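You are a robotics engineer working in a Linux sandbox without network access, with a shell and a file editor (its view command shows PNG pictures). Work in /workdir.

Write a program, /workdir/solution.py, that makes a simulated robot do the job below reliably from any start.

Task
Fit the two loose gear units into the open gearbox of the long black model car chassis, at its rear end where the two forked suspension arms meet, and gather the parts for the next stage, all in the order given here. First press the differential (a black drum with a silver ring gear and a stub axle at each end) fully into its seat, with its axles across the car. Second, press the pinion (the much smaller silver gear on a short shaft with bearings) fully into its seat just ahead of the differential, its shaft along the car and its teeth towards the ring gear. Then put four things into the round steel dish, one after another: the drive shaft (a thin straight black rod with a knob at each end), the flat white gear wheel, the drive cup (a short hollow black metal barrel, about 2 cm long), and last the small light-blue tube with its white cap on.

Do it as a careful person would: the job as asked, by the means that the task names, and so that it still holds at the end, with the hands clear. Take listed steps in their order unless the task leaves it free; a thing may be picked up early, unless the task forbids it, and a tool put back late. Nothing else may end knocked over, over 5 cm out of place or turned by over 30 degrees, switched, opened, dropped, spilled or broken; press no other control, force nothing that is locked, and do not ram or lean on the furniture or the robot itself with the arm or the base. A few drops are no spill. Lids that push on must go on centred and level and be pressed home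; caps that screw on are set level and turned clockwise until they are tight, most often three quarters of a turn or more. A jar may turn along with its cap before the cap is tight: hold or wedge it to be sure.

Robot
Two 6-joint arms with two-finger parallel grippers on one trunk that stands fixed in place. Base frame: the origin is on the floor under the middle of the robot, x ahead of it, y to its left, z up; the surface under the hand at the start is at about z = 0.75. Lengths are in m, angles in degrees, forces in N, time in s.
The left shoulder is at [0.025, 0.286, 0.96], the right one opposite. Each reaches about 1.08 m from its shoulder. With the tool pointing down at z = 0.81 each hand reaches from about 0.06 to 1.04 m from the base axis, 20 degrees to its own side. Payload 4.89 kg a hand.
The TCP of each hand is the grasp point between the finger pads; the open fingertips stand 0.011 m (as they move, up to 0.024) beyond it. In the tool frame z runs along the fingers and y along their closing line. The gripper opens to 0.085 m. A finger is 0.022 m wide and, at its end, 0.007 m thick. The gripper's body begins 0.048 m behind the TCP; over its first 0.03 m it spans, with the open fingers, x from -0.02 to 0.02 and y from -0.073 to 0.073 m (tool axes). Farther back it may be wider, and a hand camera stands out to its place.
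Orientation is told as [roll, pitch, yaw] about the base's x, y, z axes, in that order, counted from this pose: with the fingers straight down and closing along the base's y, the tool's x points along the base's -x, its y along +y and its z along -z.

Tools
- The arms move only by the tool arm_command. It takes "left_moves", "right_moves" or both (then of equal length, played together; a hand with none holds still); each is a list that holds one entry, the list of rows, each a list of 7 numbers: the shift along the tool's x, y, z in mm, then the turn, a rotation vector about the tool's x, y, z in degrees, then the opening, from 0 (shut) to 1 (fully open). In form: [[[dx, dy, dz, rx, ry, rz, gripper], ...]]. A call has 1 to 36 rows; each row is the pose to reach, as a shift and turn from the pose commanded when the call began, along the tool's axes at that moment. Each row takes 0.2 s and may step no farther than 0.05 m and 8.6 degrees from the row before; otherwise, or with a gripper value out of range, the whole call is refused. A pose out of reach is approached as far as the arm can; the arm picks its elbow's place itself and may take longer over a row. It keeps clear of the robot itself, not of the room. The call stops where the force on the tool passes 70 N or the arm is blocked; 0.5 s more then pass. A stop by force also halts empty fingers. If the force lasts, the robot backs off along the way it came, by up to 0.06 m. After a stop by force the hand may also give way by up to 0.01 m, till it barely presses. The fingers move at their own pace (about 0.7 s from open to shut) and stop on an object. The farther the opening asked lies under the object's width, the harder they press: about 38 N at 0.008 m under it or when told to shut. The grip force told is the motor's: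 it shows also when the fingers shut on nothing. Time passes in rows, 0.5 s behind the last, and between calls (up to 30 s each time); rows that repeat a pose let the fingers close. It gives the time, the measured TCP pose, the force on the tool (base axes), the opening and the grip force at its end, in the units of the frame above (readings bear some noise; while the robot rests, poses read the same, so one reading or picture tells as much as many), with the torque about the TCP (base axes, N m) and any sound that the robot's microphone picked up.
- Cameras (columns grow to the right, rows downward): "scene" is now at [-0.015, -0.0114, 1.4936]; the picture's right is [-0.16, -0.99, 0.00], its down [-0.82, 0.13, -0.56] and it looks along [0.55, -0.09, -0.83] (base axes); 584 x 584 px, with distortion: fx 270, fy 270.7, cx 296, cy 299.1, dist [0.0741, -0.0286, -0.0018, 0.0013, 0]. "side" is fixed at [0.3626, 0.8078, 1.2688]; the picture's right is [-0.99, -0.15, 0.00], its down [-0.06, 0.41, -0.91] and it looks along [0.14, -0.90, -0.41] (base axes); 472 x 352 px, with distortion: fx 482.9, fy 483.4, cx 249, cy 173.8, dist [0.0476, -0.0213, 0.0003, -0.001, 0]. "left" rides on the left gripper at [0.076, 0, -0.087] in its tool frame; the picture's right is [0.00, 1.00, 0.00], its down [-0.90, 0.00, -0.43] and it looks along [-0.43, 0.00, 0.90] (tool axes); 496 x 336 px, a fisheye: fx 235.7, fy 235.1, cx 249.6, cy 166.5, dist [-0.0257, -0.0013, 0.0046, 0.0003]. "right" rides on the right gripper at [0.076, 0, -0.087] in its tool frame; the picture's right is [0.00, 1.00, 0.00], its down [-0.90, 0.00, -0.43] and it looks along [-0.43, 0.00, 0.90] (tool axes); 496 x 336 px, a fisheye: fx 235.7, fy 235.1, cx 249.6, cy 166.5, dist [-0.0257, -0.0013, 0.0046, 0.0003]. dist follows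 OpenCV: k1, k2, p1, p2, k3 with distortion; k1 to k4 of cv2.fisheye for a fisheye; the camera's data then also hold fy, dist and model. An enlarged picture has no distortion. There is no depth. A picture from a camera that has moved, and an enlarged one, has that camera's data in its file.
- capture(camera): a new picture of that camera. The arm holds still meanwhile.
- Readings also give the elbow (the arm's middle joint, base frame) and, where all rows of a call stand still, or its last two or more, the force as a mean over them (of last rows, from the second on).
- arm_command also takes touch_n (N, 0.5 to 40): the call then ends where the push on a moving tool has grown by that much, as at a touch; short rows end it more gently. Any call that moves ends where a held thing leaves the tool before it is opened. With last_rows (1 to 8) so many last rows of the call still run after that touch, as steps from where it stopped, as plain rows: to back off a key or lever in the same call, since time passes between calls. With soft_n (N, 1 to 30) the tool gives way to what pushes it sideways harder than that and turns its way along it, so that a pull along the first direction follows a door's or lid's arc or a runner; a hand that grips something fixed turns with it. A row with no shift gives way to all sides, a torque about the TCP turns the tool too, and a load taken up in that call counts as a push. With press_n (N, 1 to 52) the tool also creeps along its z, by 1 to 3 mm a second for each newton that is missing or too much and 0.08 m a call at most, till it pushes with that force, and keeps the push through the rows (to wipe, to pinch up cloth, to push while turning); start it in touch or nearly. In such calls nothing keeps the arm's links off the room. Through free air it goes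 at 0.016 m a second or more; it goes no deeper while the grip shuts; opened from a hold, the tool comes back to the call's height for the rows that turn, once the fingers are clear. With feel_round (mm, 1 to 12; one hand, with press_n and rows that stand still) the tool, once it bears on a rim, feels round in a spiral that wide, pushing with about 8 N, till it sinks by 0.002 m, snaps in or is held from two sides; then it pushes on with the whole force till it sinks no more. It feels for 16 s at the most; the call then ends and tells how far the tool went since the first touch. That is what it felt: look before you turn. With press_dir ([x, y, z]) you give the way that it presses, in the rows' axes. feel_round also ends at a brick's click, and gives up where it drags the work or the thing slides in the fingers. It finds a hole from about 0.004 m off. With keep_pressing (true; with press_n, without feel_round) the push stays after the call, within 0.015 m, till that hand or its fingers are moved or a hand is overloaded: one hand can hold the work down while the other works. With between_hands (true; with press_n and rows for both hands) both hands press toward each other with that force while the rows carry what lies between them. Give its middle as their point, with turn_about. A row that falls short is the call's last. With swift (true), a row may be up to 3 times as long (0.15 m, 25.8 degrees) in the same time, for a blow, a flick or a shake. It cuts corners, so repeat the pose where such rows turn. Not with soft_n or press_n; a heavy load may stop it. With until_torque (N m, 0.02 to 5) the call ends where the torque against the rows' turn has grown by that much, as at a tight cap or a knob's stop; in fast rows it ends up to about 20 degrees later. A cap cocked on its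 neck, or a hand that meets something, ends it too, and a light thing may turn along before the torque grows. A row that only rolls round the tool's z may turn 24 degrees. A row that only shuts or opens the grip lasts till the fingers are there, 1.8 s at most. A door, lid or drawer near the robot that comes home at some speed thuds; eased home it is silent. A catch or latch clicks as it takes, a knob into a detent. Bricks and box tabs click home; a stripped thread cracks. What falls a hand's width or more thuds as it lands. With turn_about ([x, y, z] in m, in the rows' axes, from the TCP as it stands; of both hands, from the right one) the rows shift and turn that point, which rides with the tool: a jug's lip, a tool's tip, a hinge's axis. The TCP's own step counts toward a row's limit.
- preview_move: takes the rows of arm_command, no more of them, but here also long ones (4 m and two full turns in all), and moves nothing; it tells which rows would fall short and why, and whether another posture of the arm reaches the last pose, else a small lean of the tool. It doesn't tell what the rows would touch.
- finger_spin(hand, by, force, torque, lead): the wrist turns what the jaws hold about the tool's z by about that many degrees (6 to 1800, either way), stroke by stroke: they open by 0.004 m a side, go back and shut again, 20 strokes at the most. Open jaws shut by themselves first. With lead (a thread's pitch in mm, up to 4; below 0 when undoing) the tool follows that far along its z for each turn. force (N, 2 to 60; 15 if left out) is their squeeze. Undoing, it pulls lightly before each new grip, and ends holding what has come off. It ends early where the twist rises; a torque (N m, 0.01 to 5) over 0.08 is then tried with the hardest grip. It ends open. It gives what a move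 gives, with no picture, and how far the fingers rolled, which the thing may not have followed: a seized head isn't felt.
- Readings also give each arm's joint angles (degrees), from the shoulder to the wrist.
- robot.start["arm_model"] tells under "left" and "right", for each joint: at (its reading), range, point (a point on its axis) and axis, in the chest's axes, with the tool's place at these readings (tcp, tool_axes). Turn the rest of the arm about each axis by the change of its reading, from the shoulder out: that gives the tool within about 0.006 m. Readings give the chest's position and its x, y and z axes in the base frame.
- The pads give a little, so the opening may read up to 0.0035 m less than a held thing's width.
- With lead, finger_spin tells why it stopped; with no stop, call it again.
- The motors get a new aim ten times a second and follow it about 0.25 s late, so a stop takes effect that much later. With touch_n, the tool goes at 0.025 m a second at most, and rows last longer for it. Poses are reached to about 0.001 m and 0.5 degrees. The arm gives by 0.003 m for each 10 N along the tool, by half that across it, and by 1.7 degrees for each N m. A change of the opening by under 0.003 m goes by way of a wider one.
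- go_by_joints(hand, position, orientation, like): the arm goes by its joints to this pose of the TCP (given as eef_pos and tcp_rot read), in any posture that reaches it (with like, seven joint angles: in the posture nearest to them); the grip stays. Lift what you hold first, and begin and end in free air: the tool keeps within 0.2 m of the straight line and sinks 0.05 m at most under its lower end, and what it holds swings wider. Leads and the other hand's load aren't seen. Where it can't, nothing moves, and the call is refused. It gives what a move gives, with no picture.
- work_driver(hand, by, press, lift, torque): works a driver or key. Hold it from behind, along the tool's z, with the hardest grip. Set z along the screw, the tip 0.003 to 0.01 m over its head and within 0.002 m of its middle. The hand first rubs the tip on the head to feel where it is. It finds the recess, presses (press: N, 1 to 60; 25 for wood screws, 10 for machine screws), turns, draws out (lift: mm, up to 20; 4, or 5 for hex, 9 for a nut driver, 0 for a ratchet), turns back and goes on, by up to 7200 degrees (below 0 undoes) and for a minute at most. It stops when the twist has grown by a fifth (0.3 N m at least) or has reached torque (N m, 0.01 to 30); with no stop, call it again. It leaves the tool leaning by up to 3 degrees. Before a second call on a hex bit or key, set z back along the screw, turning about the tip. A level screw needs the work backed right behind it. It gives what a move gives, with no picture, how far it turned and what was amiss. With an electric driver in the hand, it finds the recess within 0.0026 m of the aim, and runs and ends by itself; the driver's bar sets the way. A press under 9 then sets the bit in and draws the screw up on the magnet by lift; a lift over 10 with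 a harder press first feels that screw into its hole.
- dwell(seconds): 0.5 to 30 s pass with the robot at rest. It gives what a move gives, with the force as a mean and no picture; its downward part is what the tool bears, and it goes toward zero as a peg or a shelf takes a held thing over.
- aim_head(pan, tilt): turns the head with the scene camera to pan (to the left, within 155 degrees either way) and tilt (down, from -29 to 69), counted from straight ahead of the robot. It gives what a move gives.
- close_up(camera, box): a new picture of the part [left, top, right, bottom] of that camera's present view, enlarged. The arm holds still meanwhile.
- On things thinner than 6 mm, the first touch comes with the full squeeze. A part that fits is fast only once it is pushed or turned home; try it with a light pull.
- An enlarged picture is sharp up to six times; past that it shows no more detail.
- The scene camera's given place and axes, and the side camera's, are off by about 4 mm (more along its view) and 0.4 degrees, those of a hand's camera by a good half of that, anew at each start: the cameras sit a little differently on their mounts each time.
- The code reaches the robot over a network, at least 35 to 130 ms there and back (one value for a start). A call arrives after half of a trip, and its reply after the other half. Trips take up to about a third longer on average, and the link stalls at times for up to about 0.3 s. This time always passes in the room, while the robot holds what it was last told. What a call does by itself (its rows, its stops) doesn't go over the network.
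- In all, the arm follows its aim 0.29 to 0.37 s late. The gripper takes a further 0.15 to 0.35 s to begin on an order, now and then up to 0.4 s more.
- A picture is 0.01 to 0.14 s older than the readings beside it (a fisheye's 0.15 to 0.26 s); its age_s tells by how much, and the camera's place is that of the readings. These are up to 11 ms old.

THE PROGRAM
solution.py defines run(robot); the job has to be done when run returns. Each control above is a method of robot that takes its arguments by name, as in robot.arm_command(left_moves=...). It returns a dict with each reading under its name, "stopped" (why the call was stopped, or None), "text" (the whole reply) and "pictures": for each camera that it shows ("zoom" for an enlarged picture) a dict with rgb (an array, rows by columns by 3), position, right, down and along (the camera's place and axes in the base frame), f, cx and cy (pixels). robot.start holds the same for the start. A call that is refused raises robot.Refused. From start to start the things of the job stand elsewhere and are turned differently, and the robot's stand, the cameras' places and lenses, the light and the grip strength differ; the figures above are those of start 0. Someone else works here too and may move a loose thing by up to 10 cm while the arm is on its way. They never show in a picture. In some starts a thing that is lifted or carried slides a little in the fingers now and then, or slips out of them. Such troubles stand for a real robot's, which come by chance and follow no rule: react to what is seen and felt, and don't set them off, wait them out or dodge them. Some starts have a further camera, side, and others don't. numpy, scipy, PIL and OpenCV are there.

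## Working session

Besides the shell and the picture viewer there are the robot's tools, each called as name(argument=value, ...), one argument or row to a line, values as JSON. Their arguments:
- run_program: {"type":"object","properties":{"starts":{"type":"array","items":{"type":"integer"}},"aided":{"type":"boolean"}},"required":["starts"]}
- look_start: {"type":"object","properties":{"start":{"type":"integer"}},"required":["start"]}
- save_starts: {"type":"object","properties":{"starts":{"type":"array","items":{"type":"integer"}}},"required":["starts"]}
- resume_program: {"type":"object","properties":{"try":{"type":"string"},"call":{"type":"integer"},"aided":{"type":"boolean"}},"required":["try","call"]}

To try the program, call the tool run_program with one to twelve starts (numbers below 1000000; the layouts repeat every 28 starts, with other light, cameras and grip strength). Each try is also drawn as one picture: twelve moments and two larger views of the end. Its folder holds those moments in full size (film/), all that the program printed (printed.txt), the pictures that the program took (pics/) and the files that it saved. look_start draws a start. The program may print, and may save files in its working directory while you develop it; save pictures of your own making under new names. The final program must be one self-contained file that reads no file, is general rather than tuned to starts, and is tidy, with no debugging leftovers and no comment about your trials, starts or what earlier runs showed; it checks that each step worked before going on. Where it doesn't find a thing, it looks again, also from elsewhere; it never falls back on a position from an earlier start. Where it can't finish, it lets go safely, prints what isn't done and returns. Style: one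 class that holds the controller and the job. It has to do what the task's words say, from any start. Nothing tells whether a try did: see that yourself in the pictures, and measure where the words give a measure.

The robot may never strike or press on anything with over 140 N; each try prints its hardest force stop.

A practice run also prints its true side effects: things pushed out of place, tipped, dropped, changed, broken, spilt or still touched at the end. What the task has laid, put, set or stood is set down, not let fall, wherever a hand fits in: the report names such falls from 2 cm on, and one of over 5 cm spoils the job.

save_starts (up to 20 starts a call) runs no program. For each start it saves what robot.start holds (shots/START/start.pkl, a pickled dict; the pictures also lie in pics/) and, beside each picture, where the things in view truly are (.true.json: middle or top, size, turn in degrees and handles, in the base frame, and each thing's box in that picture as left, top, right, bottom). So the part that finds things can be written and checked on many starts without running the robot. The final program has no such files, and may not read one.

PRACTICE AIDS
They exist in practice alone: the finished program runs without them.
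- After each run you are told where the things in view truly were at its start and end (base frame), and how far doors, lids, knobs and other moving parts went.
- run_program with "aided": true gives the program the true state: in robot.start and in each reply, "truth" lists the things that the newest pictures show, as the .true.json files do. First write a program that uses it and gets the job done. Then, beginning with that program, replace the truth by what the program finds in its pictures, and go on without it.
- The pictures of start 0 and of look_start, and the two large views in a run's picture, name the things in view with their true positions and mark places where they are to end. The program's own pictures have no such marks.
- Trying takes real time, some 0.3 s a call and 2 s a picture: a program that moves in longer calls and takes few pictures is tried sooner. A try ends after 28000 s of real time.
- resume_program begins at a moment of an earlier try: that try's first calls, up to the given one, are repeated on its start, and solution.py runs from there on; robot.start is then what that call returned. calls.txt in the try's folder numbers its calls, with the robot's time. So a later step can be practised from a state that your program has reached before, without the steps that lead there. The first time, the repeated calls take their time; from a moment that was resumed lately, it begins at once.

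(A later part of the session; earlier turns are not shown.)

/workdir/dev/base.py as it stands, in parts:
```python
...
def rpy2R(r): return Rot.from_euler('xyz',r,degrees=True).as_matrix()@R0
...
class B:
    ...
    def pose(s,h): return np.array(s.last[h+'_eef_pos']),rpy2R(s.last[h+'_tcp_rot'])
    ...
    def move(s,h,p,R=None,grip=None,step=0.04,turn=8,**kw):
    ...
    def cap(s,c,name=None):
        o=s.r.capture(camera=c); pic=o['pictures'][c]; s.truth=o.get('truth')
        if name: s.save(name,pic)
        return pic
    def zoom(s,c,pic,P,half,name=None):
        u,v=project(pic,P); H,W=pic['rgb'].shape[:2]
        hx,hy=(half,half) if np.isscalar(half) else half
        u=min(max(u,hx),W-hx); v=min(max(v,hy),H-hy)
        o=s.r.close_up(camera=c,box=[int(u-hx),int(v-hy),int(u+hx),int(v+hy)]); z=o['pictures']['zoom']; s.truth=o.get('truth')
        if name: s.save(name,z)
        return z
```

```bash
cd /workdir; ls -R runs/003_start0 | head -100; cut -c1-600 runs/003_start0/printed.txt | head -60; cat runs/003_start0/calls.txt | cut -c1-200
```

```text
runs/003_start0:
calls.txt
d0.pkl
d0.png
d0z.pkl
d0z.png
d1.pkl
d1.png
d1z.pkl
d1z.png
film
film.png
g0.pkl
g0.png
g0z.pkl
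g0z.png
g0zz.pkl
g0zz.png
g1.pkl
g1.png
g1z.pkl
g1z.png
g1zz.pkl
g1zz.png
g2.pkl
g2.png
g2z.pkl
g2z.png
g2zz.pkl
g2zz.png
g3.pkl
g3.png
g3z.pkl
g3z.png
g3zz.pkl
g3zz.png
p0.pkl
p0.png
p0z.pkl
p0z.png
p1.pkl
p1.png
p1z.pkl
p1z.png
pics
printed.txt
solution.py

runs/003_start0/film:
00_0s.png
01_0s.png
02_5s.png
03_5s.png
04_5s.png
05_11s.png
06_11s.png
07_18s.png
08_18s.png
09_18s.png
10_21s.png
11_21s.png

runs/003_start0/pics:
000_left.json
000_left.png
000_right.json
000_right.png
000_scene.json
000_scene.png
000_side.json
000_side.png
003_left.json
003_left.png
004_zoom.json
004_zoom.png
005_zoom.json
005_zoom.png
008_left.json
008_left.png
009_zoom.json
009_zoom.png
010_zoom.json
010_zoom.png
012_left.json
012_left.png
013_zoom.json
013_zoom.png
014_zoom.json
014_zoom.png
016_left.json
016_left.png
017_zoom.json
017_zoom.png
018_zoom.json
018_zoom.png
021_left.json
021_left.png
022_zoom.json
022_zoom.png
024_left.json
[{'name': 'model car chassis', 'centre': [0.893, -0.221, 0.766], 'size': [0.185, 0.508, 0.032], 'yaw': -179.0, 'tilt': 0, 'foot_top_z': [0.75, 0.782]}, {'name': 'drive shaft', 'centre': [0.475, -0.185, 0.753], 'size': [0.064, 0.01, 0.006], 'yaw': -40.0, 'tilt': 0, 'foot_top_z': [0.75, 0.756]}, {'name': 'steel parts dish', 'centre': [0.486, -0.037, 0.76], 'size': [0.104, 0.101, 0.021], 'yaw': 52.0, 'tilt': 0, 'foot_top_z': [0.75, 0.771]}, {'name': 'spur gear', 'centre': [0.379, -0.231, 0.752], 'size': [0.024, 0.024, 0.005], 'yaw': 68.0, 'tilt': 0, 'foot_top_z': [0.75, 0.755]}, {'name': 'drive c
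time: 4.8
left_eef_pos: [0.8606, -0.0196, 0.8677]
left_tcp_rot: [-0.1, -0.1, 0.0]
left_wrist_force: [0.0, 0.2, -0.5]
left_wrist_torque: [0.02, -0.02, 0.01]
left_width: 0.0851
left_finger_force: 0.1
left_joint angles: [20.3, 78.4, 0.0, 2.2, 80.7, 90.0, 20.3]
left_elbow: [0.4491, 0.2669, 1.0442]
left hand out of reach, approached as far as the arm can: row 11 (row 11: joint 3 at its end (1 is at the shoulder); short by 0.036 m and 0.0 degrees)
right_eef_pos: [0.5012, -0.4506, 0.9999]
right_tcp_rot: [0.0, 0.0, 0.0]
right_wrist_force: [0.5, 0.3, 0.4]
right_wrist_torque: [0.0, 0.02, 0.03]
right_width: 0.0852
right_finger_force: 0.0
right_joint angles: [-21.6, -6.0, 0.0, 117.1, 111.1, 90.0, -21.6]
right_elbow: [0.0205, -0.3998, 1.3836]
left joints allow a turn about the tool's z of: [190.0, -150.0]
chest position: [-0.0001, -0.0002, 0.96]
chest axes: [[1.0, 0.0, 0.0], [0.0, 1.0, 0.0], [0.0, 0.0, 1.0]]
head pan, tilt: [-9.2, 55.9] []
[{'name': 'model car chassis', 'centre': [0.893, -0.221, 0.766], 'size': [0.185, 0.508, 0.032], 'yaw': -179.0, 'tilt': 0, 'foot_top_z': [0.75, 0.782]}, {'name': 'drive shaft', 'centre': [0.475, -0.185, 0.753], 'size': [0.064, 0.01, 0.006], 'yaw': -40.0, 'tilt': 0, 'foot_top_z': [0.75, 0.756]}, {'name': 'steel parts dish', 'centre': [0.486, -0.037, 0.76], 'size': [0.104, 0.101, 0.021], 'yaw': 52.0, 'tilt': 0, 'foot_top_z': [0.75, 0.771]}, {'name': 'spur gear', 'centre': [0.379, -0.231, 0.752], 'size': [0.024, 0.024, 0.005], 'yaw': 68.0, 'tilt': 0, 'foot_top_z': [0.75, 0.755]}, {'name': 'drive c
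{'position': array([ 0.7842, -0.0187,  0.9548]), 'right': array([ 4.0e-04,  1.0e+00, -2.3e-03]), 'down': array([9.021e-01, 6.000e-04, 4.317e-01]), 'along': array([ 0.4317, -0.0023, -0.9021]), 'f': 759.0, 'cx': 314.0, 'cy': 189.2, 'age_s': 0.204, 'rgb': (496, 496, 3)}
{'position': array([ 0.7842, -0.0186,  0.9548]), 'right': array([ 4.0e-04,  1.0e+00, -2.3e-03]), 'down': array([9.021e-01, 6.000e-04, 4.316e-01]), 'along': array([ 0.4316, -0.0023, -0.9021]), 'f': 1404.0, 'cx': 358.8, 'cy': 149.6, 'age_s': 0.207, 'rgb': (496, 496, 3)}
time: 6.2
left_eef_pos: [0.8631, -0.0197, 0.8648]
left_tcp_rot: [-0.1, -0.5, -11.3]
left_wrist_force: [-0.8, -0.1, -0.7]
left_wrist_torque: [0.02, -0.04, -0.05]
left_width: 0.0851
left_finger_force: 0.1
left_joint angles: [20.3, 78.0, 0.0, 3.6, 82.1, 90.0, 9.0]
left_elbow: [0.4496, 0.2684, 1.0487]
left hand out of reach, approached as far as the arm can: row 2 (row 2: joint 3 at its end (1 is at the shoulder); short by 0.003 m and 4.0 degrees)
right_eef_pos: [0.5013, -0.4506, 0.9998]
right_tcp_rot: [0.0, 0.0, 0.0]
right_wrist_force: [-1.1, 0.0, 0.2]
right_wrist_torque: [0.01, -0.02, -0.05]
right_width: 0.0852
right_finger_force: 0.0
right_joint angles: [-21.6, -6.0, 0.0, 117.1, 111.1, 90.0, -21.6]
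right_elbow: [0.0205, -0.3998, 1.3836]
left joints allow a turn about the tool's z of: [180.0, -160.0]
chest position: [-0.0001, -0.0002, 0.96]
chest axes: [[1.0, 0.0, 0.0], [0.0, 1.0, 0.0], [0.0, 0.0, 1.0]]
head pan, tilt: [-9.2, 55.9] []
[{'name': 'model car chassis', 'centre': [0.893, -0.221, 0.766], 'size': [0.185, 0.508, 0.032], 'yaw': -179.0, 'tilt': 0, 'foot_top_z': [0.75, 0.782]}, {'name': 'drive shaft', 'centre': [0.475, -0.185, 0.753], 'size': [0.064, 0.01, 0.006], 'yaw': -40.0, 'tilt': 0, 'foot_top_z': [0.75, 0.756]}, {'name': 'steel parts dish', 'centre': [0.486, -0.037, 0.76], 'size': [0.104, 0.101, 0.021], 'yaw': 52.0, 'tilt': 0, 'foot_top_z': [0.75, 0.771]}, {'name': 'spur gear', 'centre': [0.379, -0.231, 0.752], 'size': [0.024, 0.024, 0.005], 'yaw': 68.0, 'tilt': 0, 'foot_top_z': [0.75, 0.755]}, {'name': 'drive c
{'position': array([ 0.7874, -0.004 ,  0.9513]), 'right': array([ 0.196 ,  0.9806, -0.0029]), 'down': array([ 0.8817, -0.1749,  0.4383]), 'along': array([ 0.4293, -0.0885, -0.8988]), 'f': 764.2, 'cx': 291.8, 'cy': 185.5, 'age_s': 0.228, 'rgb': (496, 496, 3)}
{'position': array([ 0.7873, -0.004 ,  0.9514]), 'right': array([ 0.1958,  0.9807, -0.003 ]), 'down': array([ 0.8817, -0.1748,  0.4383]), 'along': array([ 0.4293, -0.0885, -0.8988]), 'f': 1408.5, 'cx': 321.0, 'cy': 143.7, 'age_s': 0.208, 'rgb': (496, 496, 3)}
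time: 7.7
left_eef_pos: [0.8644, -0.021, 0.861]
left_tcp_rot: [-0.2, -0.7, 4.2]
left_wrist_force: [1.0, 0.3, -0.7]
left_wrist_torque: [0.05, -0.01, 0.0]
left_width: 0.0851
left_finger_force: 0.0
left_joint angles: [20.3, 79.4, 0.0, 1.1, 81.3, 90.1, 24.6]
left_elbow: [0.4483, 0.2686, 1.0406]
1 1.8 s arm_command
2 4.8 s arm_command
3 4.9 s capture
4 5.0 s close_up
5 5.0 s close_up
6 6.2 s arm_command
7 6.2 s capture
8 6.3 s close_up
9 6.4 s close_up
10 7.7 s arm_command
11 7.8 s capture
12 7.9 s close_up
13 7.9 s close_up
14 8.9 s arm_command
15 8.9 s capture
16 9.0 s close_up
17 9.1 s close_up
18 11.4 s arm_command
19 11.4 s capture
20 11.5 s close_up
21 14.7 s arm_command
22 14.7 s capture
23 14.8 s close_up
24 17.9 s arm_command
25 18.0 s capture
26 18.1 s close_up
27 21.2 s arm_command
28 21.3 s capture
29 21.4 s close_up
```

View /workdir/runs/003_start0/film.png

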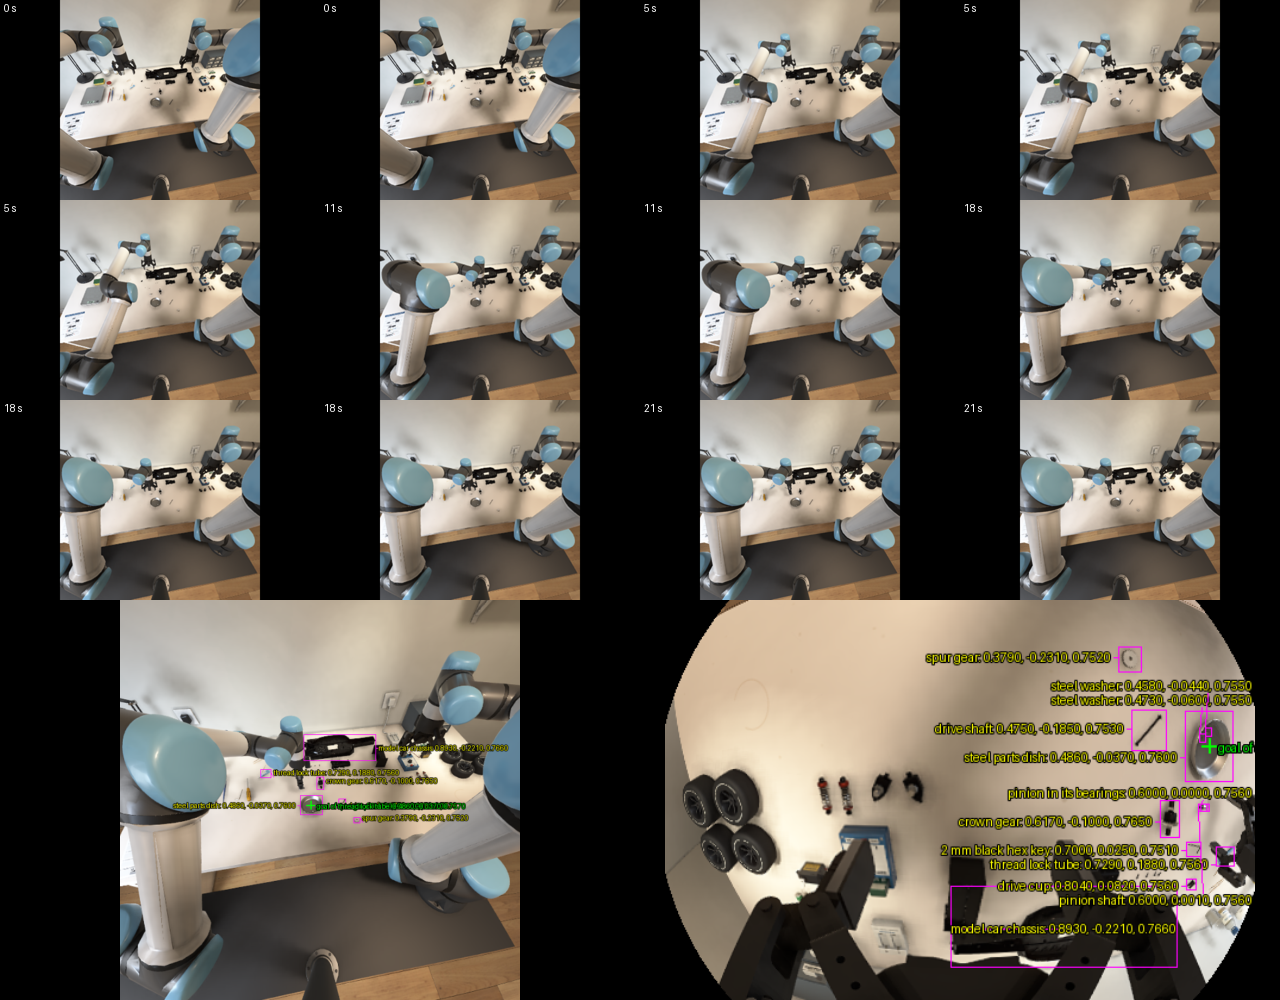

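```bash
cd /workdir; cat > dev/mont.py <<'E'
import sys,cv2,numpy as np
def mont(files,out,cols=3,gamma=1.0,scale=1.0,label=True):
    ims=[]
    for f in files:
        im=cv2.imread(f) if isinstance(f,str) else f
        if gamma!=1: im=(255*(im/255.)**gamma).astype(np.uint8)
        if scale!=1: im=cv2.resize(im,None,fx=scale,fy=scale,interpolation=cv2.INTER_CUBIC if scale>1 else cv2.INTER_AREA)
        im=np.ascontiguousarray(im)
        if label and isinstance(f,str): cv2.putText(im,'/'.join(f.split('/')[-2:])[-28:],(3,14),0,0.45,(0,255,255),1)
        ims.append(im)
    H=max(i.shape[0] for i in ims); W=max(i.shape[1] for i in ims)
    rows=(len(ims)+cols-1)//cols
    M=np.zeros((rows*H,cols*W,3),np.uint8)
    for k,i in enumerate(ims): M[k//cols*H:k//cols*H+i.shape[0],k%cols*W:k%cols*W+i.shape[1]]=i
    cv2.imwrite(out,M)
if __name__=='__main__':
    mont(sys.argv[5:],sys.argv[1],int(sys.argv[2]),float(sys.argv[3]),float(sys.argv[4]))
E
R=runs/003_start0; python3 dev/mont.py v/a.png 2 0.5 1.4 $R/g0.png $R/g0z.png $R/g0zz.png $R/g1z.png;  python3 dev/mont.py v/b.png 3 0.8 1 $R/d0.png $R/d0z.png $R/d1z.png $R/p0.png $R/p0z.png $R/p1z.png
```

```text
(no output)
```

View /workdir/v/a.png

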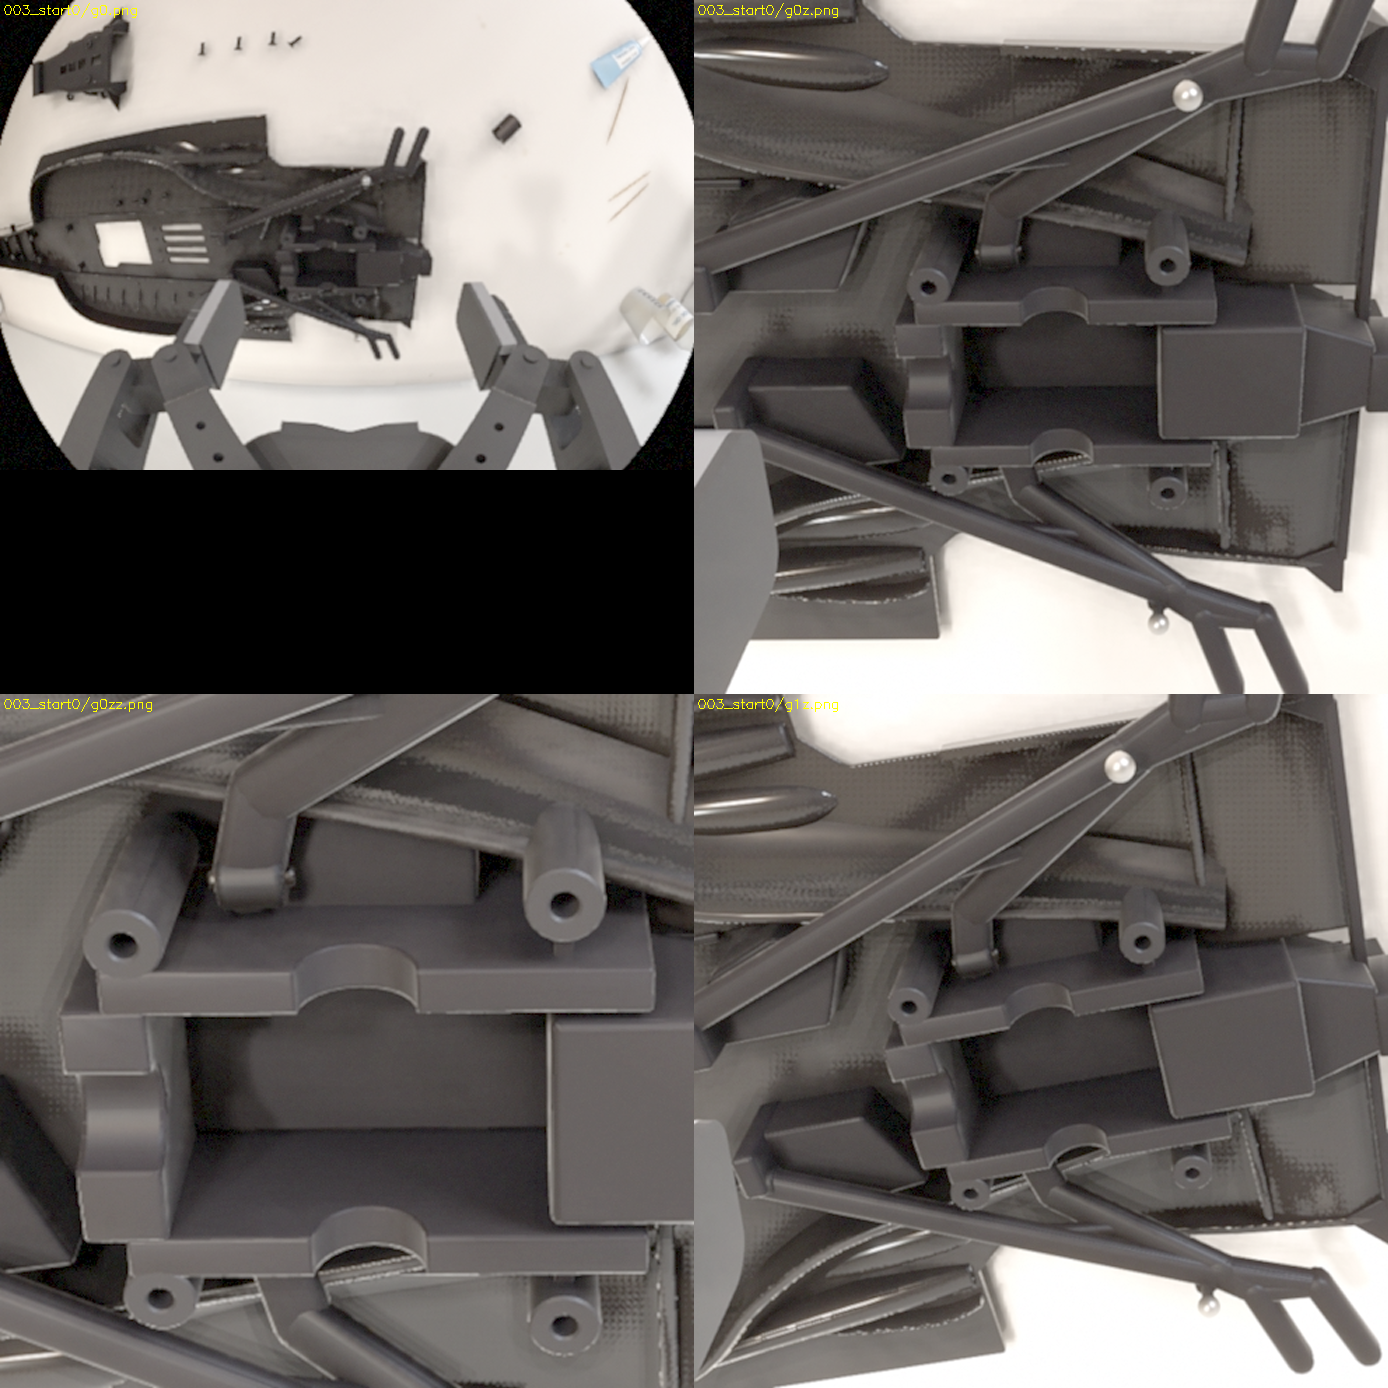

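View /workdir/v/b.png

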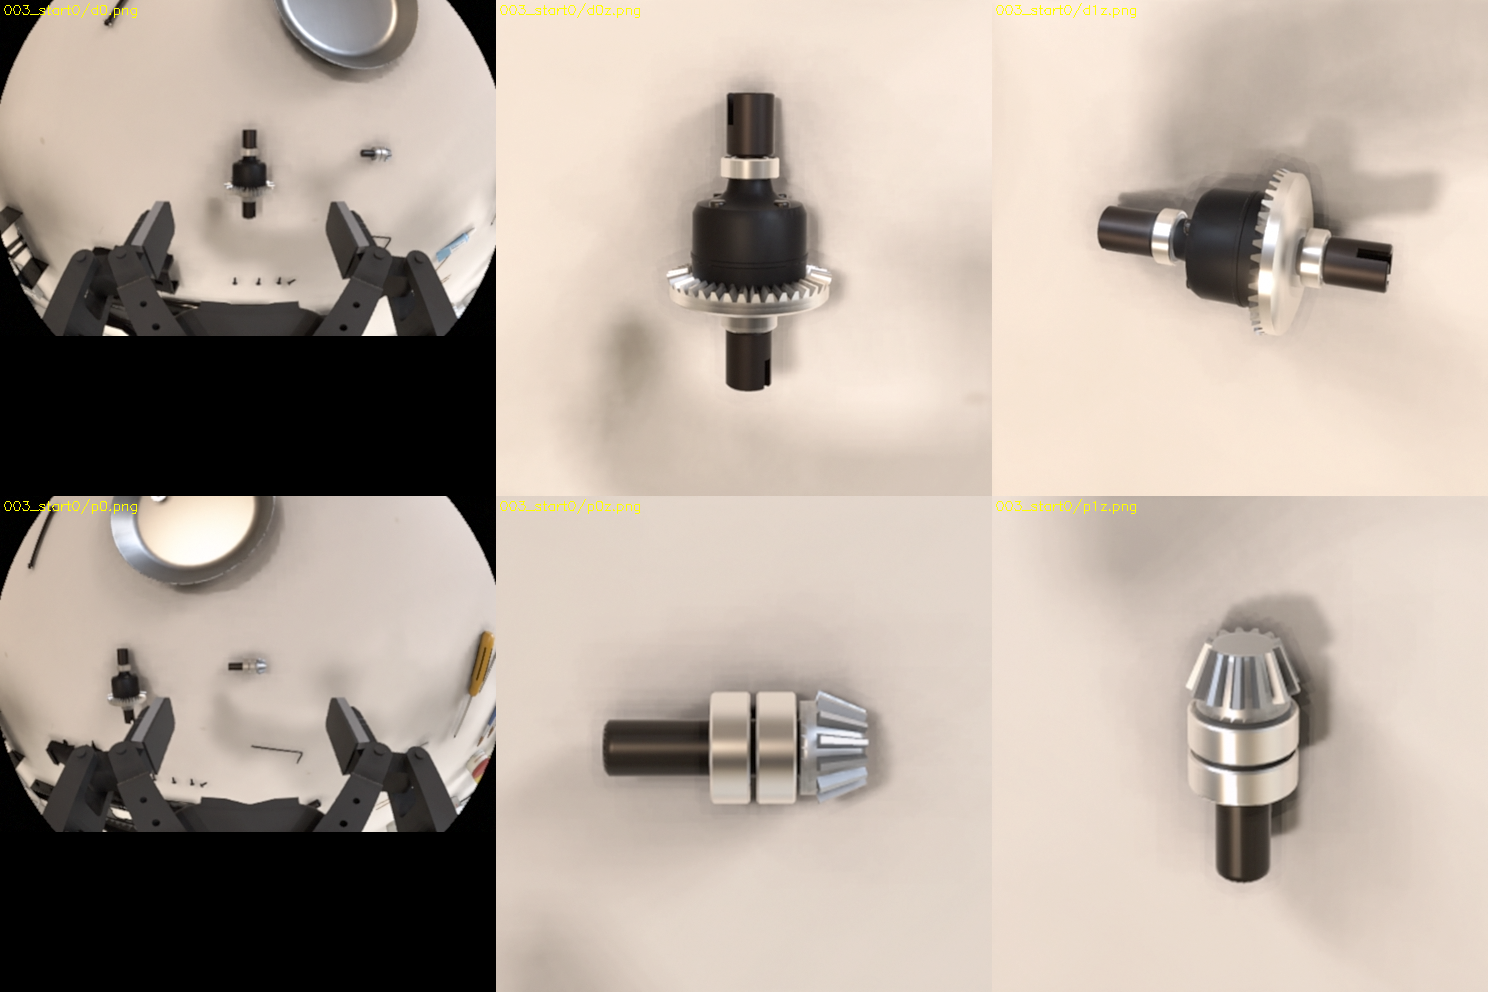

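```bash
cd /workdir; cat > dev/cams.py <<'E'
import sys; sys.path.insert(0,'dev')
from base import *
from mont import mont
np.set_printoptions(precision=4,suppress=True,linewidth=200)
for s in range(28):
    d=pickle.load(open(f'shots/{s}/start.pkl','rb'))
    for h in('left','right'):
        p=d['pictures'][h]; R=rpy2R(d[h+'_tcp_rot'])
        print(s,h,R.T@(p['position']-d[h+'_eef_pos']),R.T@p['along'],R.T@p['right'],p['rgb'].shape,p['f'],p['cx'],p['cy'],p.get('model'))
    p=d['pictures']['scene']; q=d['pictures']['side']
    print('     scene',p['position'],p['rgb'].shape,p['f'],p.get('model'),'side',q['position'],q['f'])
mont([f'shots/{s}/pics/000_left.png' for s in range(12)],'v/a.png',3)
E
python3 dev/cams.py
```

```text
0 left [ 0.0764  0.001  -0.0873] [-0.4305 -0.0015  0.9026] [-0.0003  1.      0.0015] (336, 496, 3) 235.7 249.6 166.5 fisheye
0 right [ 0.075   0.0007 -0.0861] [-0.4307 -0.0013  0.9025] [-0.0005  1.      0.0012] (336, 496, 3) 235.7 249.6 166.5 fisheye
     scene [-0.015  -0.0114  1.4936] (584, 584, 3) 270.0 radial side [0.3626 0.8078 1.2688] 482.9
1 left [ 0.0759  0.001  -0.0872] [-0.4296 -0.0012  0.903 ] [-0.0016  1.      0.0006] (336, 496, 3) 235.7 249.6 166.5 fisheye
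1 right [ 0.0753  0.     -0.0857] [-0.4297 -0.0012  0.903 ] [-0.0014  1.      0.0006] (336, 496, 3) 235.7 249.6 166.5 fisheye
     scene [-0.0142 -0.0104  1.4943] (584, 584, 3) 253.7 radial side [0.828  0.7767 1.3312] 475.6
2 left [ 0.0748  0.0005 -0.0869] [-0.4305 -0.001   0.9026] [-0.0018  1.      0.0002] (336, 496, 3) 235.7 249.6 166.5 fisheye
2 right [ 0.0754 -0.0011 -0.086 ] [-0.4306 -0.0006  0.9025] [-0.0021  1.     -0.0003] (336, 496, 3) 235.7 249.6 166.5 fisheye
     scene [-0.0186  0.0017  1.4886] (584, 584, 3) 248.9 radial side [0.2063 0.7891 1.3059] 482.9
3 left [ 0.075   0.0011 -0.087 ] [-0.4301  0.0014  0.9028] [ 0.0026  1.     -0.0003] (336, 496, 3) 235.7 249.6 166.5 fisheye
3 right [ 0.0749 -0.0004 -0.0861] [-0.4299  0.0013  0.9029] [ 0.0023  1.     -0.0003] (336, 496, 3) 235.7 249.6 166.5 fisheye
     scene [-0.008  -0.0229  1.5065] (584, 584, 3) 247.8 radial side [0.2427 0.7728 1.3203] 446.1
4 left [ 0.0761  0.001  -0.087 ] [-0.4318 -0.0007  0.902 ] [-0.0008  1.      0.0004] (336, 496, 3) 235.7 249.6 166.5 fisheye
4 right [ 0.0746  0.0002 -0.0862] [-0.4318 -0.0007  0.902 ] [-0.001   1.      0.0003] (336, 496, 3) 235.7 249.6 166.5 fisheye
     scene [-0.02   -0.0104  1.488 ] (584, 584, 3) 257.5 radial side [-0.0681 -0.8695  1.0708] 482.9
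5 left [ 0.0758 -0.0009 -0.0871] [-0.4301  0.0009  0.9028] [ 0.0012  1.     -0.0004] (336, 496, 3) 235.7 249.6 166.5 fisheye
5 right [ 0.0767 -0.0002 -0.0859] [-0.43    0.0009  0.9028] [ 0.0013  1.     -0.0004] (336, 496, 3) 235.7 249.6 166.5 fisheye
     scene [-0.0064 -0.0013  1.5039] (584, 584, 3) 287.9 radial side [0.117  0.7626 1.2257] 429.0
6 left [ 0.0751  0.0007 -0.0871] [-0.4321  0.0004  0.9018] [0.0015 1.     0.0004] (336, 496, 3) 235.7 249.6 166.5 fisheye
6 right [ 0.0751 -0.0007 -0.0863] [-0.4322  0.0003  0.9018] [0.0008 1.     0.    ] (336, 496, 3) 235.7 249.6 166.5 fisheye
     scene [-0.0056 -0.0113  1.5065] (584, 584, 3) 279.5 radial side [0.4414 0.8323 1.1695] 482.9
7 left [ 0.0753 -0.0009 -0.087 ] [-0.4318  0.0008  0.9019] [-0.0001  1.     -0.0008] (336, 496, 3) 235.7 249.6 166.5 fisheye
7 right [ 0.0768  0.0002 -0.0863] [-0.4317  0.0007  0.902 ] [ 0.      1.     -0.0009] (336, 496, 3) 235.7 249.6 166.5 fisheye
     scene [-0.0047 -0.0023  1.5067] (584, 584, 3) 259.0 radial side [0.1176 0.8205 1.1536] 481.2
8 left [ 0.0755 -0.0009 -0.087 ] [-0.431  -0.0006  0.9024] [-0.0012  1.      0.0002] (336, 496, 3) 235.7 249.6 166.5 fisheye
8 right [ 0.0765 -0.0001 -0.0862] [-0.4318 -0.0013  0.9019] [-0.0009  1.      0.001 ] (336, 496, 3) 235.7 249.6 166.5 fisheye
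     scene [-0.0183 -0.0039  1.489 ] (584, 584, 3) 253.3 radial side [0.3204 0.821  1.2935] 480.6
9 left [ 0.0765  0.0005 -0.0869] [-0.4296  0.      0.9031] [0.0007 1.     0.0004] (336, 496, 3) 235.7 249.6 166.5 fisheye
9 right [ 0.0753  0.0004 -0.0866] [-0.4295  0.0005  0.903 ] [ 0.0006  1.     -0.0002] (336, 496, 3) 235.7 249.6 166.5 fisheye
     scene [-0.0154 -0.0094  1.4928] (584, 584, 3) 253.1 radial side [-0.1565 -1.1941  1.4137] 482.9
10 left [ 0.0767  0.     -0.0869] [-0.4294 -0.0003  0.9031] [0.0004 1.     0.0005] (336, 496, 3) 235.7 249.6 166.5 fisheye
10 right [ 0.0759  0.0011 -0.0863] [-0.4296 -0.0002  0.903 ] [0.0005 1.     0.0006] (336, 496, 3) 235.7 249.6 166.5 fisheye
     scene [-0.0088  0.0059  1.5006] (584, 584, 3) 250.2 radial side [-0.0494 -0.8407  1.123 ] 434.7
11 left [ 0.0768  0.0001 -0.0874] [-0.4305  0.0007  0.9025] [-0.0002  1.     -0.0009] (336, 496, 3) 235.7 249.6 166.5 fisheye
11 right [ 0.0753  0.0008 -0.0864] [-0.4303  0.0007  0.9027] [ 0.      1.     -0.0007] (336, 496, 3) 235.7 249.6 166.5 fisheye
     scene [-0.0033 -0.0172  1.5124] (584, 584, 3) 274.4 radial side [0.241  0.7484 1.1441] 473.4
12 left [ 0.0765 -0.0004 -0.0871] [-0.4298  0.      0.903 ] [-0.0005  1.     -0.0002] (336, 496, 3) 235.7 249.6 166.5 fisheye
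12 right [ 0.0759  0.0009 -0.0862] [-0.4301 -0.0005  0.9027] [-0.0004  1.      0.0005] (336, 496, 3) 235.7 249.6 166.5 fisheye
     scene [-0.0083 -0.0124  1.5026] (584, 584, 3) 279.2 radial side [0.0676 0.7476 1.0878] 443.4
13 left [ 0.0758  0.0007 -0.087 ] [-0.4301  0.0009  0.9028] [-0.0009  1.     -0.0016] (336, 496, 3) 235.7 249.6 166.5 fisheye
13 right [ 0.0751  0.0001 -0.0865] [-0.4296  0.001   0.903 ] [-0.0009  1.     -0.0015] (336, 496, 3) 235.7 249.6 166.5 fisheye
     scene [-0.0143 -0.0059  1.4935] (584, 584, 3) 271.6 radial side [0.094  0.8618 1.149 ] 482.9
14 left [ 0.0761 -0.0004 -0.087 ] [-0.4305 -0.0001  0.9026] [-0.0013  1.     -0.0006] (336, 496, 3) 235.7 249.6 166.5 fisheye
14 right [ 0.0762  0.0005 -0.0862] [-0.4305  0.0001  0.9026] [-0.0012  1.     -0.0006] (336, 496, 3) 235.7 249.6 166.5 fisheye
     scene [-0.0134 -0.0017  1.4943] (584, 584, 3) 253.0 radial side [0.3665 0.812  1.3112] 481.5
15 left [ 0.0748  0.     -0.0872] [-0.4313 -0.0013  0.9022] [-0.0011  1.      0.0009] (336, 496, 3) 235.7 249.6 166.5 fisheye
15 right [ 0.0761 -0.001  -0.0861] [-0.4313 -0.0011  0.9022] [-0.001   1.      0.0007] (336, 496, 3) 235.7 249.6 166.5 fisheye
     scene [-0.0221 -0.0183  1.4877] (584, 584, 3) 250.0 radial side [0.5479 0.8578 1.2189] 482.9
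16 left [ 0.0761  0.0005 -0.0871] [-0.4304 -0.001   0.9026] [0.0006 1.     0.0013] (336, 496, 3) 235.7 249.6 166.5 fisheye
16 right [ 0.0757  0.0005 -0.0863] [-0.4308 -0.      0.9024] [0.001  1.     0.0006] (336, 496, 3) 235.7 249.6 166.5 fisheye
     scene [-0.0074 -0.0159  1.5048] (584, 584, 3) 253.5 radial side [0.1029 0.7304 1.3003] 428.8
17 left [ 0.0763  0.0004 -0.0875] [-0.4296 -0.0016  0.903 ] [-0.0001  1.      0.0018] (336, 496, 3) 235.7 249.6 166.5 fisheye
17 right [ 0.0752  0.0007 -0.0864] [-0.4294 -0.0014  0.9031] [-0.0003  1.      0.0014] (336, 496, 3) 235.7 249.6 166.5 fisheye
     scene [-0.0092 -0.0114  1.501 ] (584, 584, 3) 291.1 radial side [0.2371 0.9551 1.1686] 482.9
18 left [ 0.0767 -0.0001 -0.0871] [-0.4294  0.0019  0.9031] [ 0.0009  1.     -0.0017] (336, 496, 3) 235.7 249.6 166.5 fisheye
18 right [ 0.0759  0.0012 -0.086 ] [-0.429   0.0012  0.9033] [ 0.0011  1.     -0.0006] (336, 496, 3) 235.7 249.6 166.5 fisheye
     scene [-0.0157 -0.0043  1.4919] (584, 584, 3) 251.8 radial side [0.0351 0.7482 1.1446] 482.9
19 left [ 0.0748 -0.0004 -0.087 ] [-0.4316  0.0001  0.902 ] [0.0001 1.     0.    ] (336, 496, 3) 235.7 249.6 166.5 fisheye
19 right [ 0.0759 -0.0009 -0.0859] [-0.432  -0.0003  0.9019] [0.0002 1.     0.0005] (336, 496, 3) 235.7 249.6 166.5 fisheye
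     scene [-0.0043 -0.0201  1.5116] (584, 584, 3) 265.3 radial side [0.1332 0.7851 1.1356] 482.9
20 left [ 0.0759  0.0011 -0.0871] [-0.4311  0.0002  0.9023] [0.0015 1.     0.0005] (336, 496, 3) 235.7 249.6 166.5 fisheye
20 right [ 0.0745  0.0001 -0.0861] [-0.4311  0.0003  0.9023] [0.0016 1.     0.0004] (336, 496, 3) 235.7 249.6 166.5 fisheye
     scene [-0.0038 -0.0083  1.5089] (584, 584, 3) 251.8 radial side [0.1608 0.695  1.3169] 482.9
21 left [ 0.0753 -0.0007 -0.0871] [-0.4299 -0.0017  0.9029] [-0.0006  1.      0.0015] (336, 496, 3) 235.7 249.6 166.5 fisheye
21 right [ 0.0766 -0.0006 -0.0859] [-0.43   -0.0016  0.9028] [-0.0008  1.      0.0015] (336, 496, 3) 235.7 249.6 166.5 fisheye
     scene [-0.0089  0.0034  1.5003] (584, 584, 3) 247.3 radial side [ 0.7785 -1.1055  1.0625] 482.9
22 left [ 0.0746  0.0001 -0.0872] [-0.4298 -0.001   0.9029] [-0.0015  1.      0.0004] (336, 496, 3) 235.7 249.6 166.5 fisheye
22 right [ 0.0755 -0.0009 -0.0861] [-0.4295 -0.0011  0.903 ] [-0.0016  1.      0.0004] (336, 496, 3) 235.7 249.6 166.5 fisheye
     scene [-0.0059  0.007   1.5051] (584, 584, 3) 248.8 radial side [0.134  0.7632 1.199 ] 437.4
23 left [ 0.0756  0.0011 -0.087 ] [-0.4299 -0.0002  0.9029] [-0.0007  1.     -0.0002] (336, 496, 3) 235.7 249.6 166.5 fisheye
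23 right [ 0.0747 -0.0002 -0.086 ] [-0.4298 -0.0001  0.9029] [-0.0011  1.     -0.0003] (336, 496, 3) 235.7 249.6 166.5 fisheye
     scene [-0.0093 -0.0169  1.5022] (584, 584, 3) 271.9 radial side [ 0.1451 -1.0794  1.1315] 429.5
24 left [ 0.0747  0.0002 -0.0872] [-0.4315 -0.0016  0.9021] [-0.0005  1.      0.0015] (336, 496, 3) 235.7 249.6 166.5 fisheye
24 right [ 0.0758 -0.001  -0.086 ] [-0.4317 -0.0014  0.902 ] [-0.0005  1.      0.0013] (336, 496, 3) 235.7 249.6 166.5 fisheye
     scene [-0.0096 -0.0106  1.4929] (584, 584, 3) 263.5 radial side [0.0707 0.7025 1.0756] 482.9
25 left [ 0.0765  0.0005 -0.0872] [-0.4314  0.0006  0.9021] [ 0.001   1.     -0.0002] (336, 496, 3) 235.7 249.6 166.5 fisheye
25 right [ 0.075   0.0007 -0.0861] [-0.4313  0.0012  0.9023] [ 0.0008  1.     -0.0009] (336, 496, 3) 235.7 249.6 166.5 fisheye
     scene [-0.0148 -0.0022  1.4928] (584, 584, 3) 264.2 radial side [-0.0847 -0.8895  1.2031] 482.9
26 left [ 0.0748  0.0001 -0.0871] [-0.4294  0.001   0.9031] [ 0.0018  1.     -0.0002] (336, 496, 3) 235.7 249.6 166.5 fisheye
26 right [ 0.0755 -0.001  -0.0863] [-0.4297  0.0009  0.903 ] [ 0.0019  1.     -0.0001] (336, 496, 3) 235.7 249.6 166.5 fisheye
     scene [-0.0036  0.0006  1.5086] (584, 584, 3) 261.6 radial side [0.1732 0.832  1.2466] 461.0
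27 left [ 0.075   0.001  -0.0874] [-0.4305 -0.0007  0.9026] [-0.0015  1.      0.0001] (336, 496, 3) 235.7 249.6 166.5 fisheye
27 right [ 0.0747 -0.0005 -0.0862] [-0.4303 -0.0003  0.9027] [-0.001   1.     -0.0001] (336, 496, 3) 235.7 249.6 166.5 fisheye
     scene [-0.0082 -0.0142  1.5031] (584, 584, 3) 248.9 radial side [0.0654 0.7915 1.0832] 482.9
```

View /workdir/v/a.png

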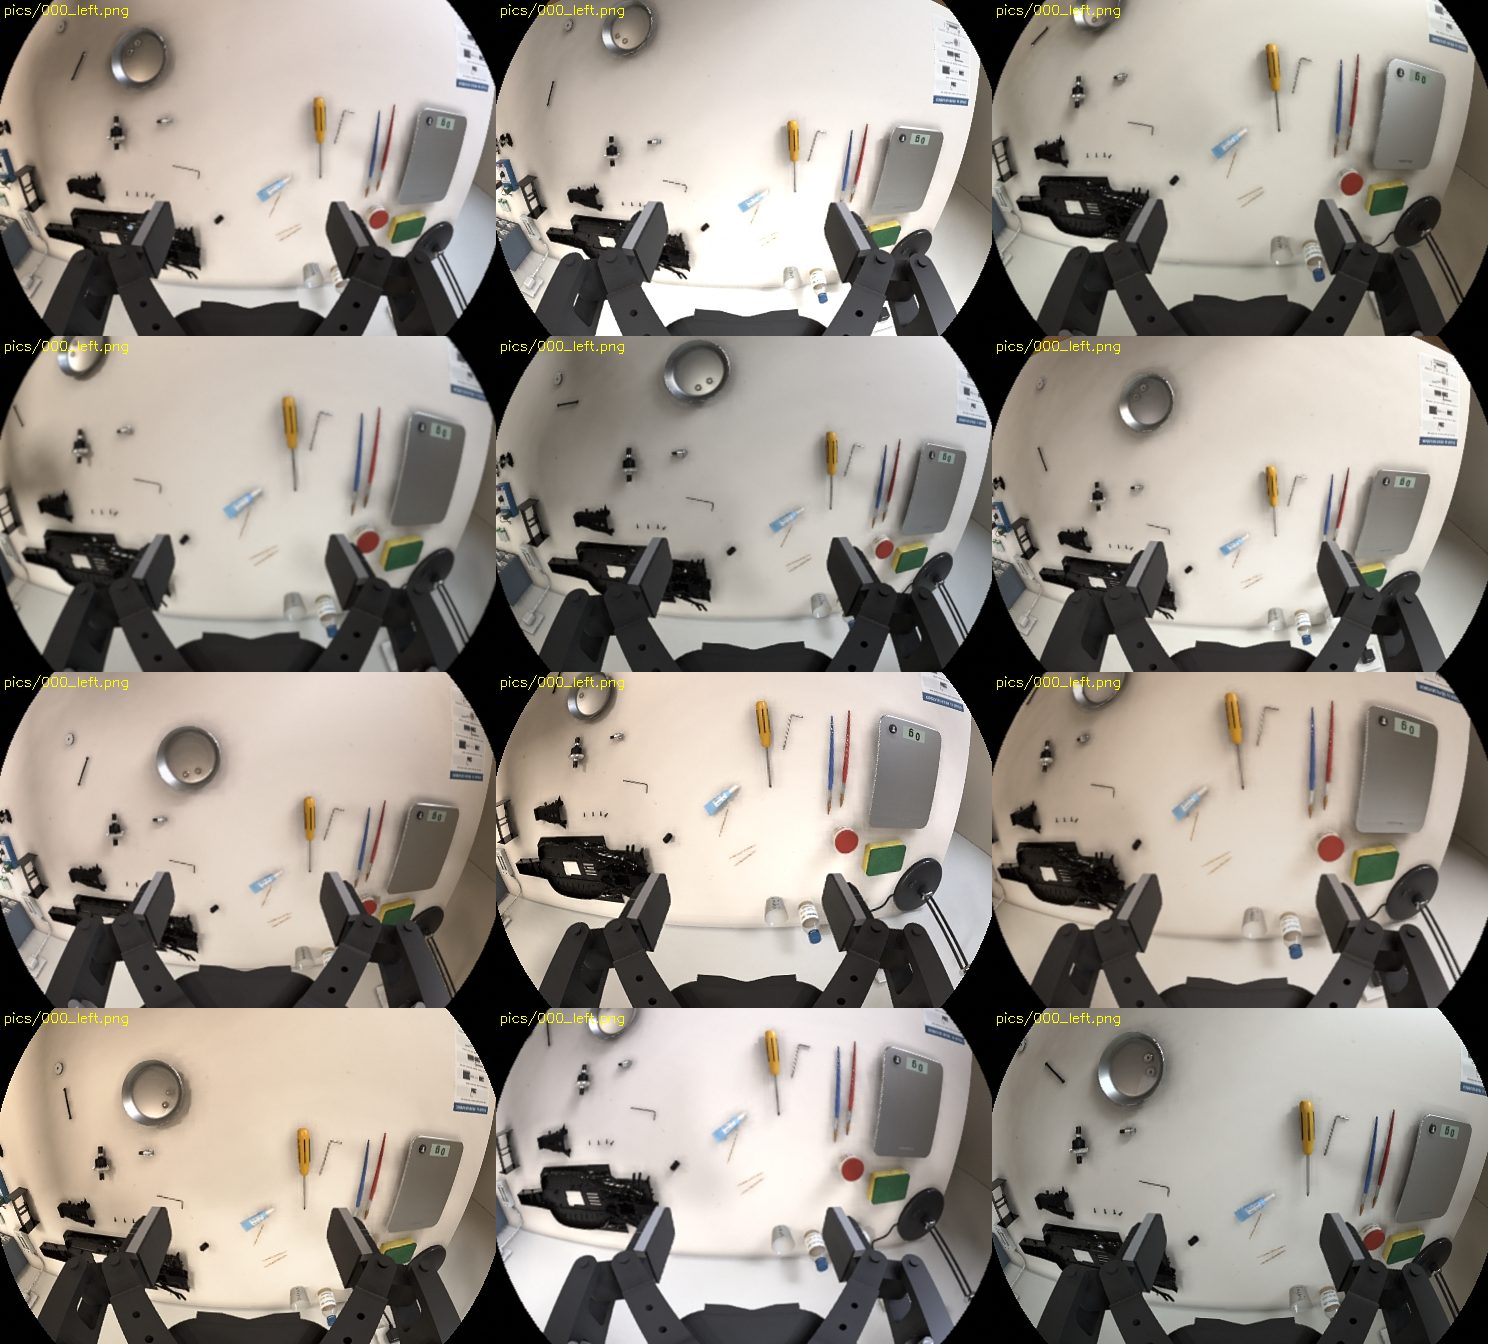

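```bash
cd /workdir; cat > dev/e2.py <<'E'
CAM=np.array([0.076,0,-0.087]); AL=np.array([-0.4305,0,0.9026])
def view(P,R,dist):
    return np.asarray(P)-R@(CAM+AL*dist)
def run(robot):
    b=B(robot)
    G=np.array([0.890,-0.036,0.775])
    b.move('left',[0.5,0.35,1.0])
    h='right'
    k=0
    for nm,P,half in [('d',[0.612,-0.1,0.764],60),('p',[0.6,0,0.756],40)]:
        for i,(yaw,pitch,dist) in enumerate([(0,0,0.17),(0,25.5,0.17),(60,0,0.22),(120,0,0.17),(-60,0,0.17),(-90,25.5,0.17),(-120,0,0.17)]):
            R=rpy2R([0,pitch,yaw])
            if i==4: b.move(h,b.pose(h)[0],rpy2R([0,0,30]))
            o=b.move(h,view(P,R,dist),R)
            robot.dwell(seconds=0.5)
            b.last=robot.dwell(seconds=0.5)
            p=b.cap(h,f'{nm}{i}')
            z=b.zoom(h,p,P,half,f'{nm}{i}z')
            pp,RR=b.pose(h)
            print(nm,i,b.last[h+'_eef_pos'],b.last[h+'_tcp_rot'],np.round(view(P,R,dist),4),b.last[h+'_joint angles'],np.round(p['position']-pp-RR@CAM,4),np.round(RR.T@p['along'],4),np.round(RR.T@p['right'],4))
    b.move(h,[0.7,-0.1,0.87],rpy2R([0,0,0]))
    for i,(yaw,pitch,dist) in enumerate([(0,0,0.17),(0,-20,0.17),(-60,-10,0.17),(-120,10,0.17),(0,-10,0.2),(60,-10,0.17),(120,0,0.17),(180,25,0.17),(180,10,0.17)]):
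        R=rpy2R([0,pitch,yaw])
        o=b.move(h,view(G,R,dist),R)
        print([l for l in o['text'].split('\n') if 'reach' in l or 'allow' in l],o['stopped'])
        b.last=robot.dwell(seconds=0.5)
        p=b.cap(h,f'g{i}')
        z=b.zoom(h,p,G,65,f'g{i}z')
        pp,RR=b.pose(h)
        print('g',i,b.last[h+'_eef_pos'],b.last[h+'_tcp_rot'],np.round(view(G,R,dist),4),b.last[h+'_joint angles'],np.round(p['position']-pp-RR@CAM,4),np.round(RR.T@p['along'],4),np.round(RR.T@p['right'],4))
E
cat dev/base.py dev/e2.py > solution.py
```

```text
(no output)
```

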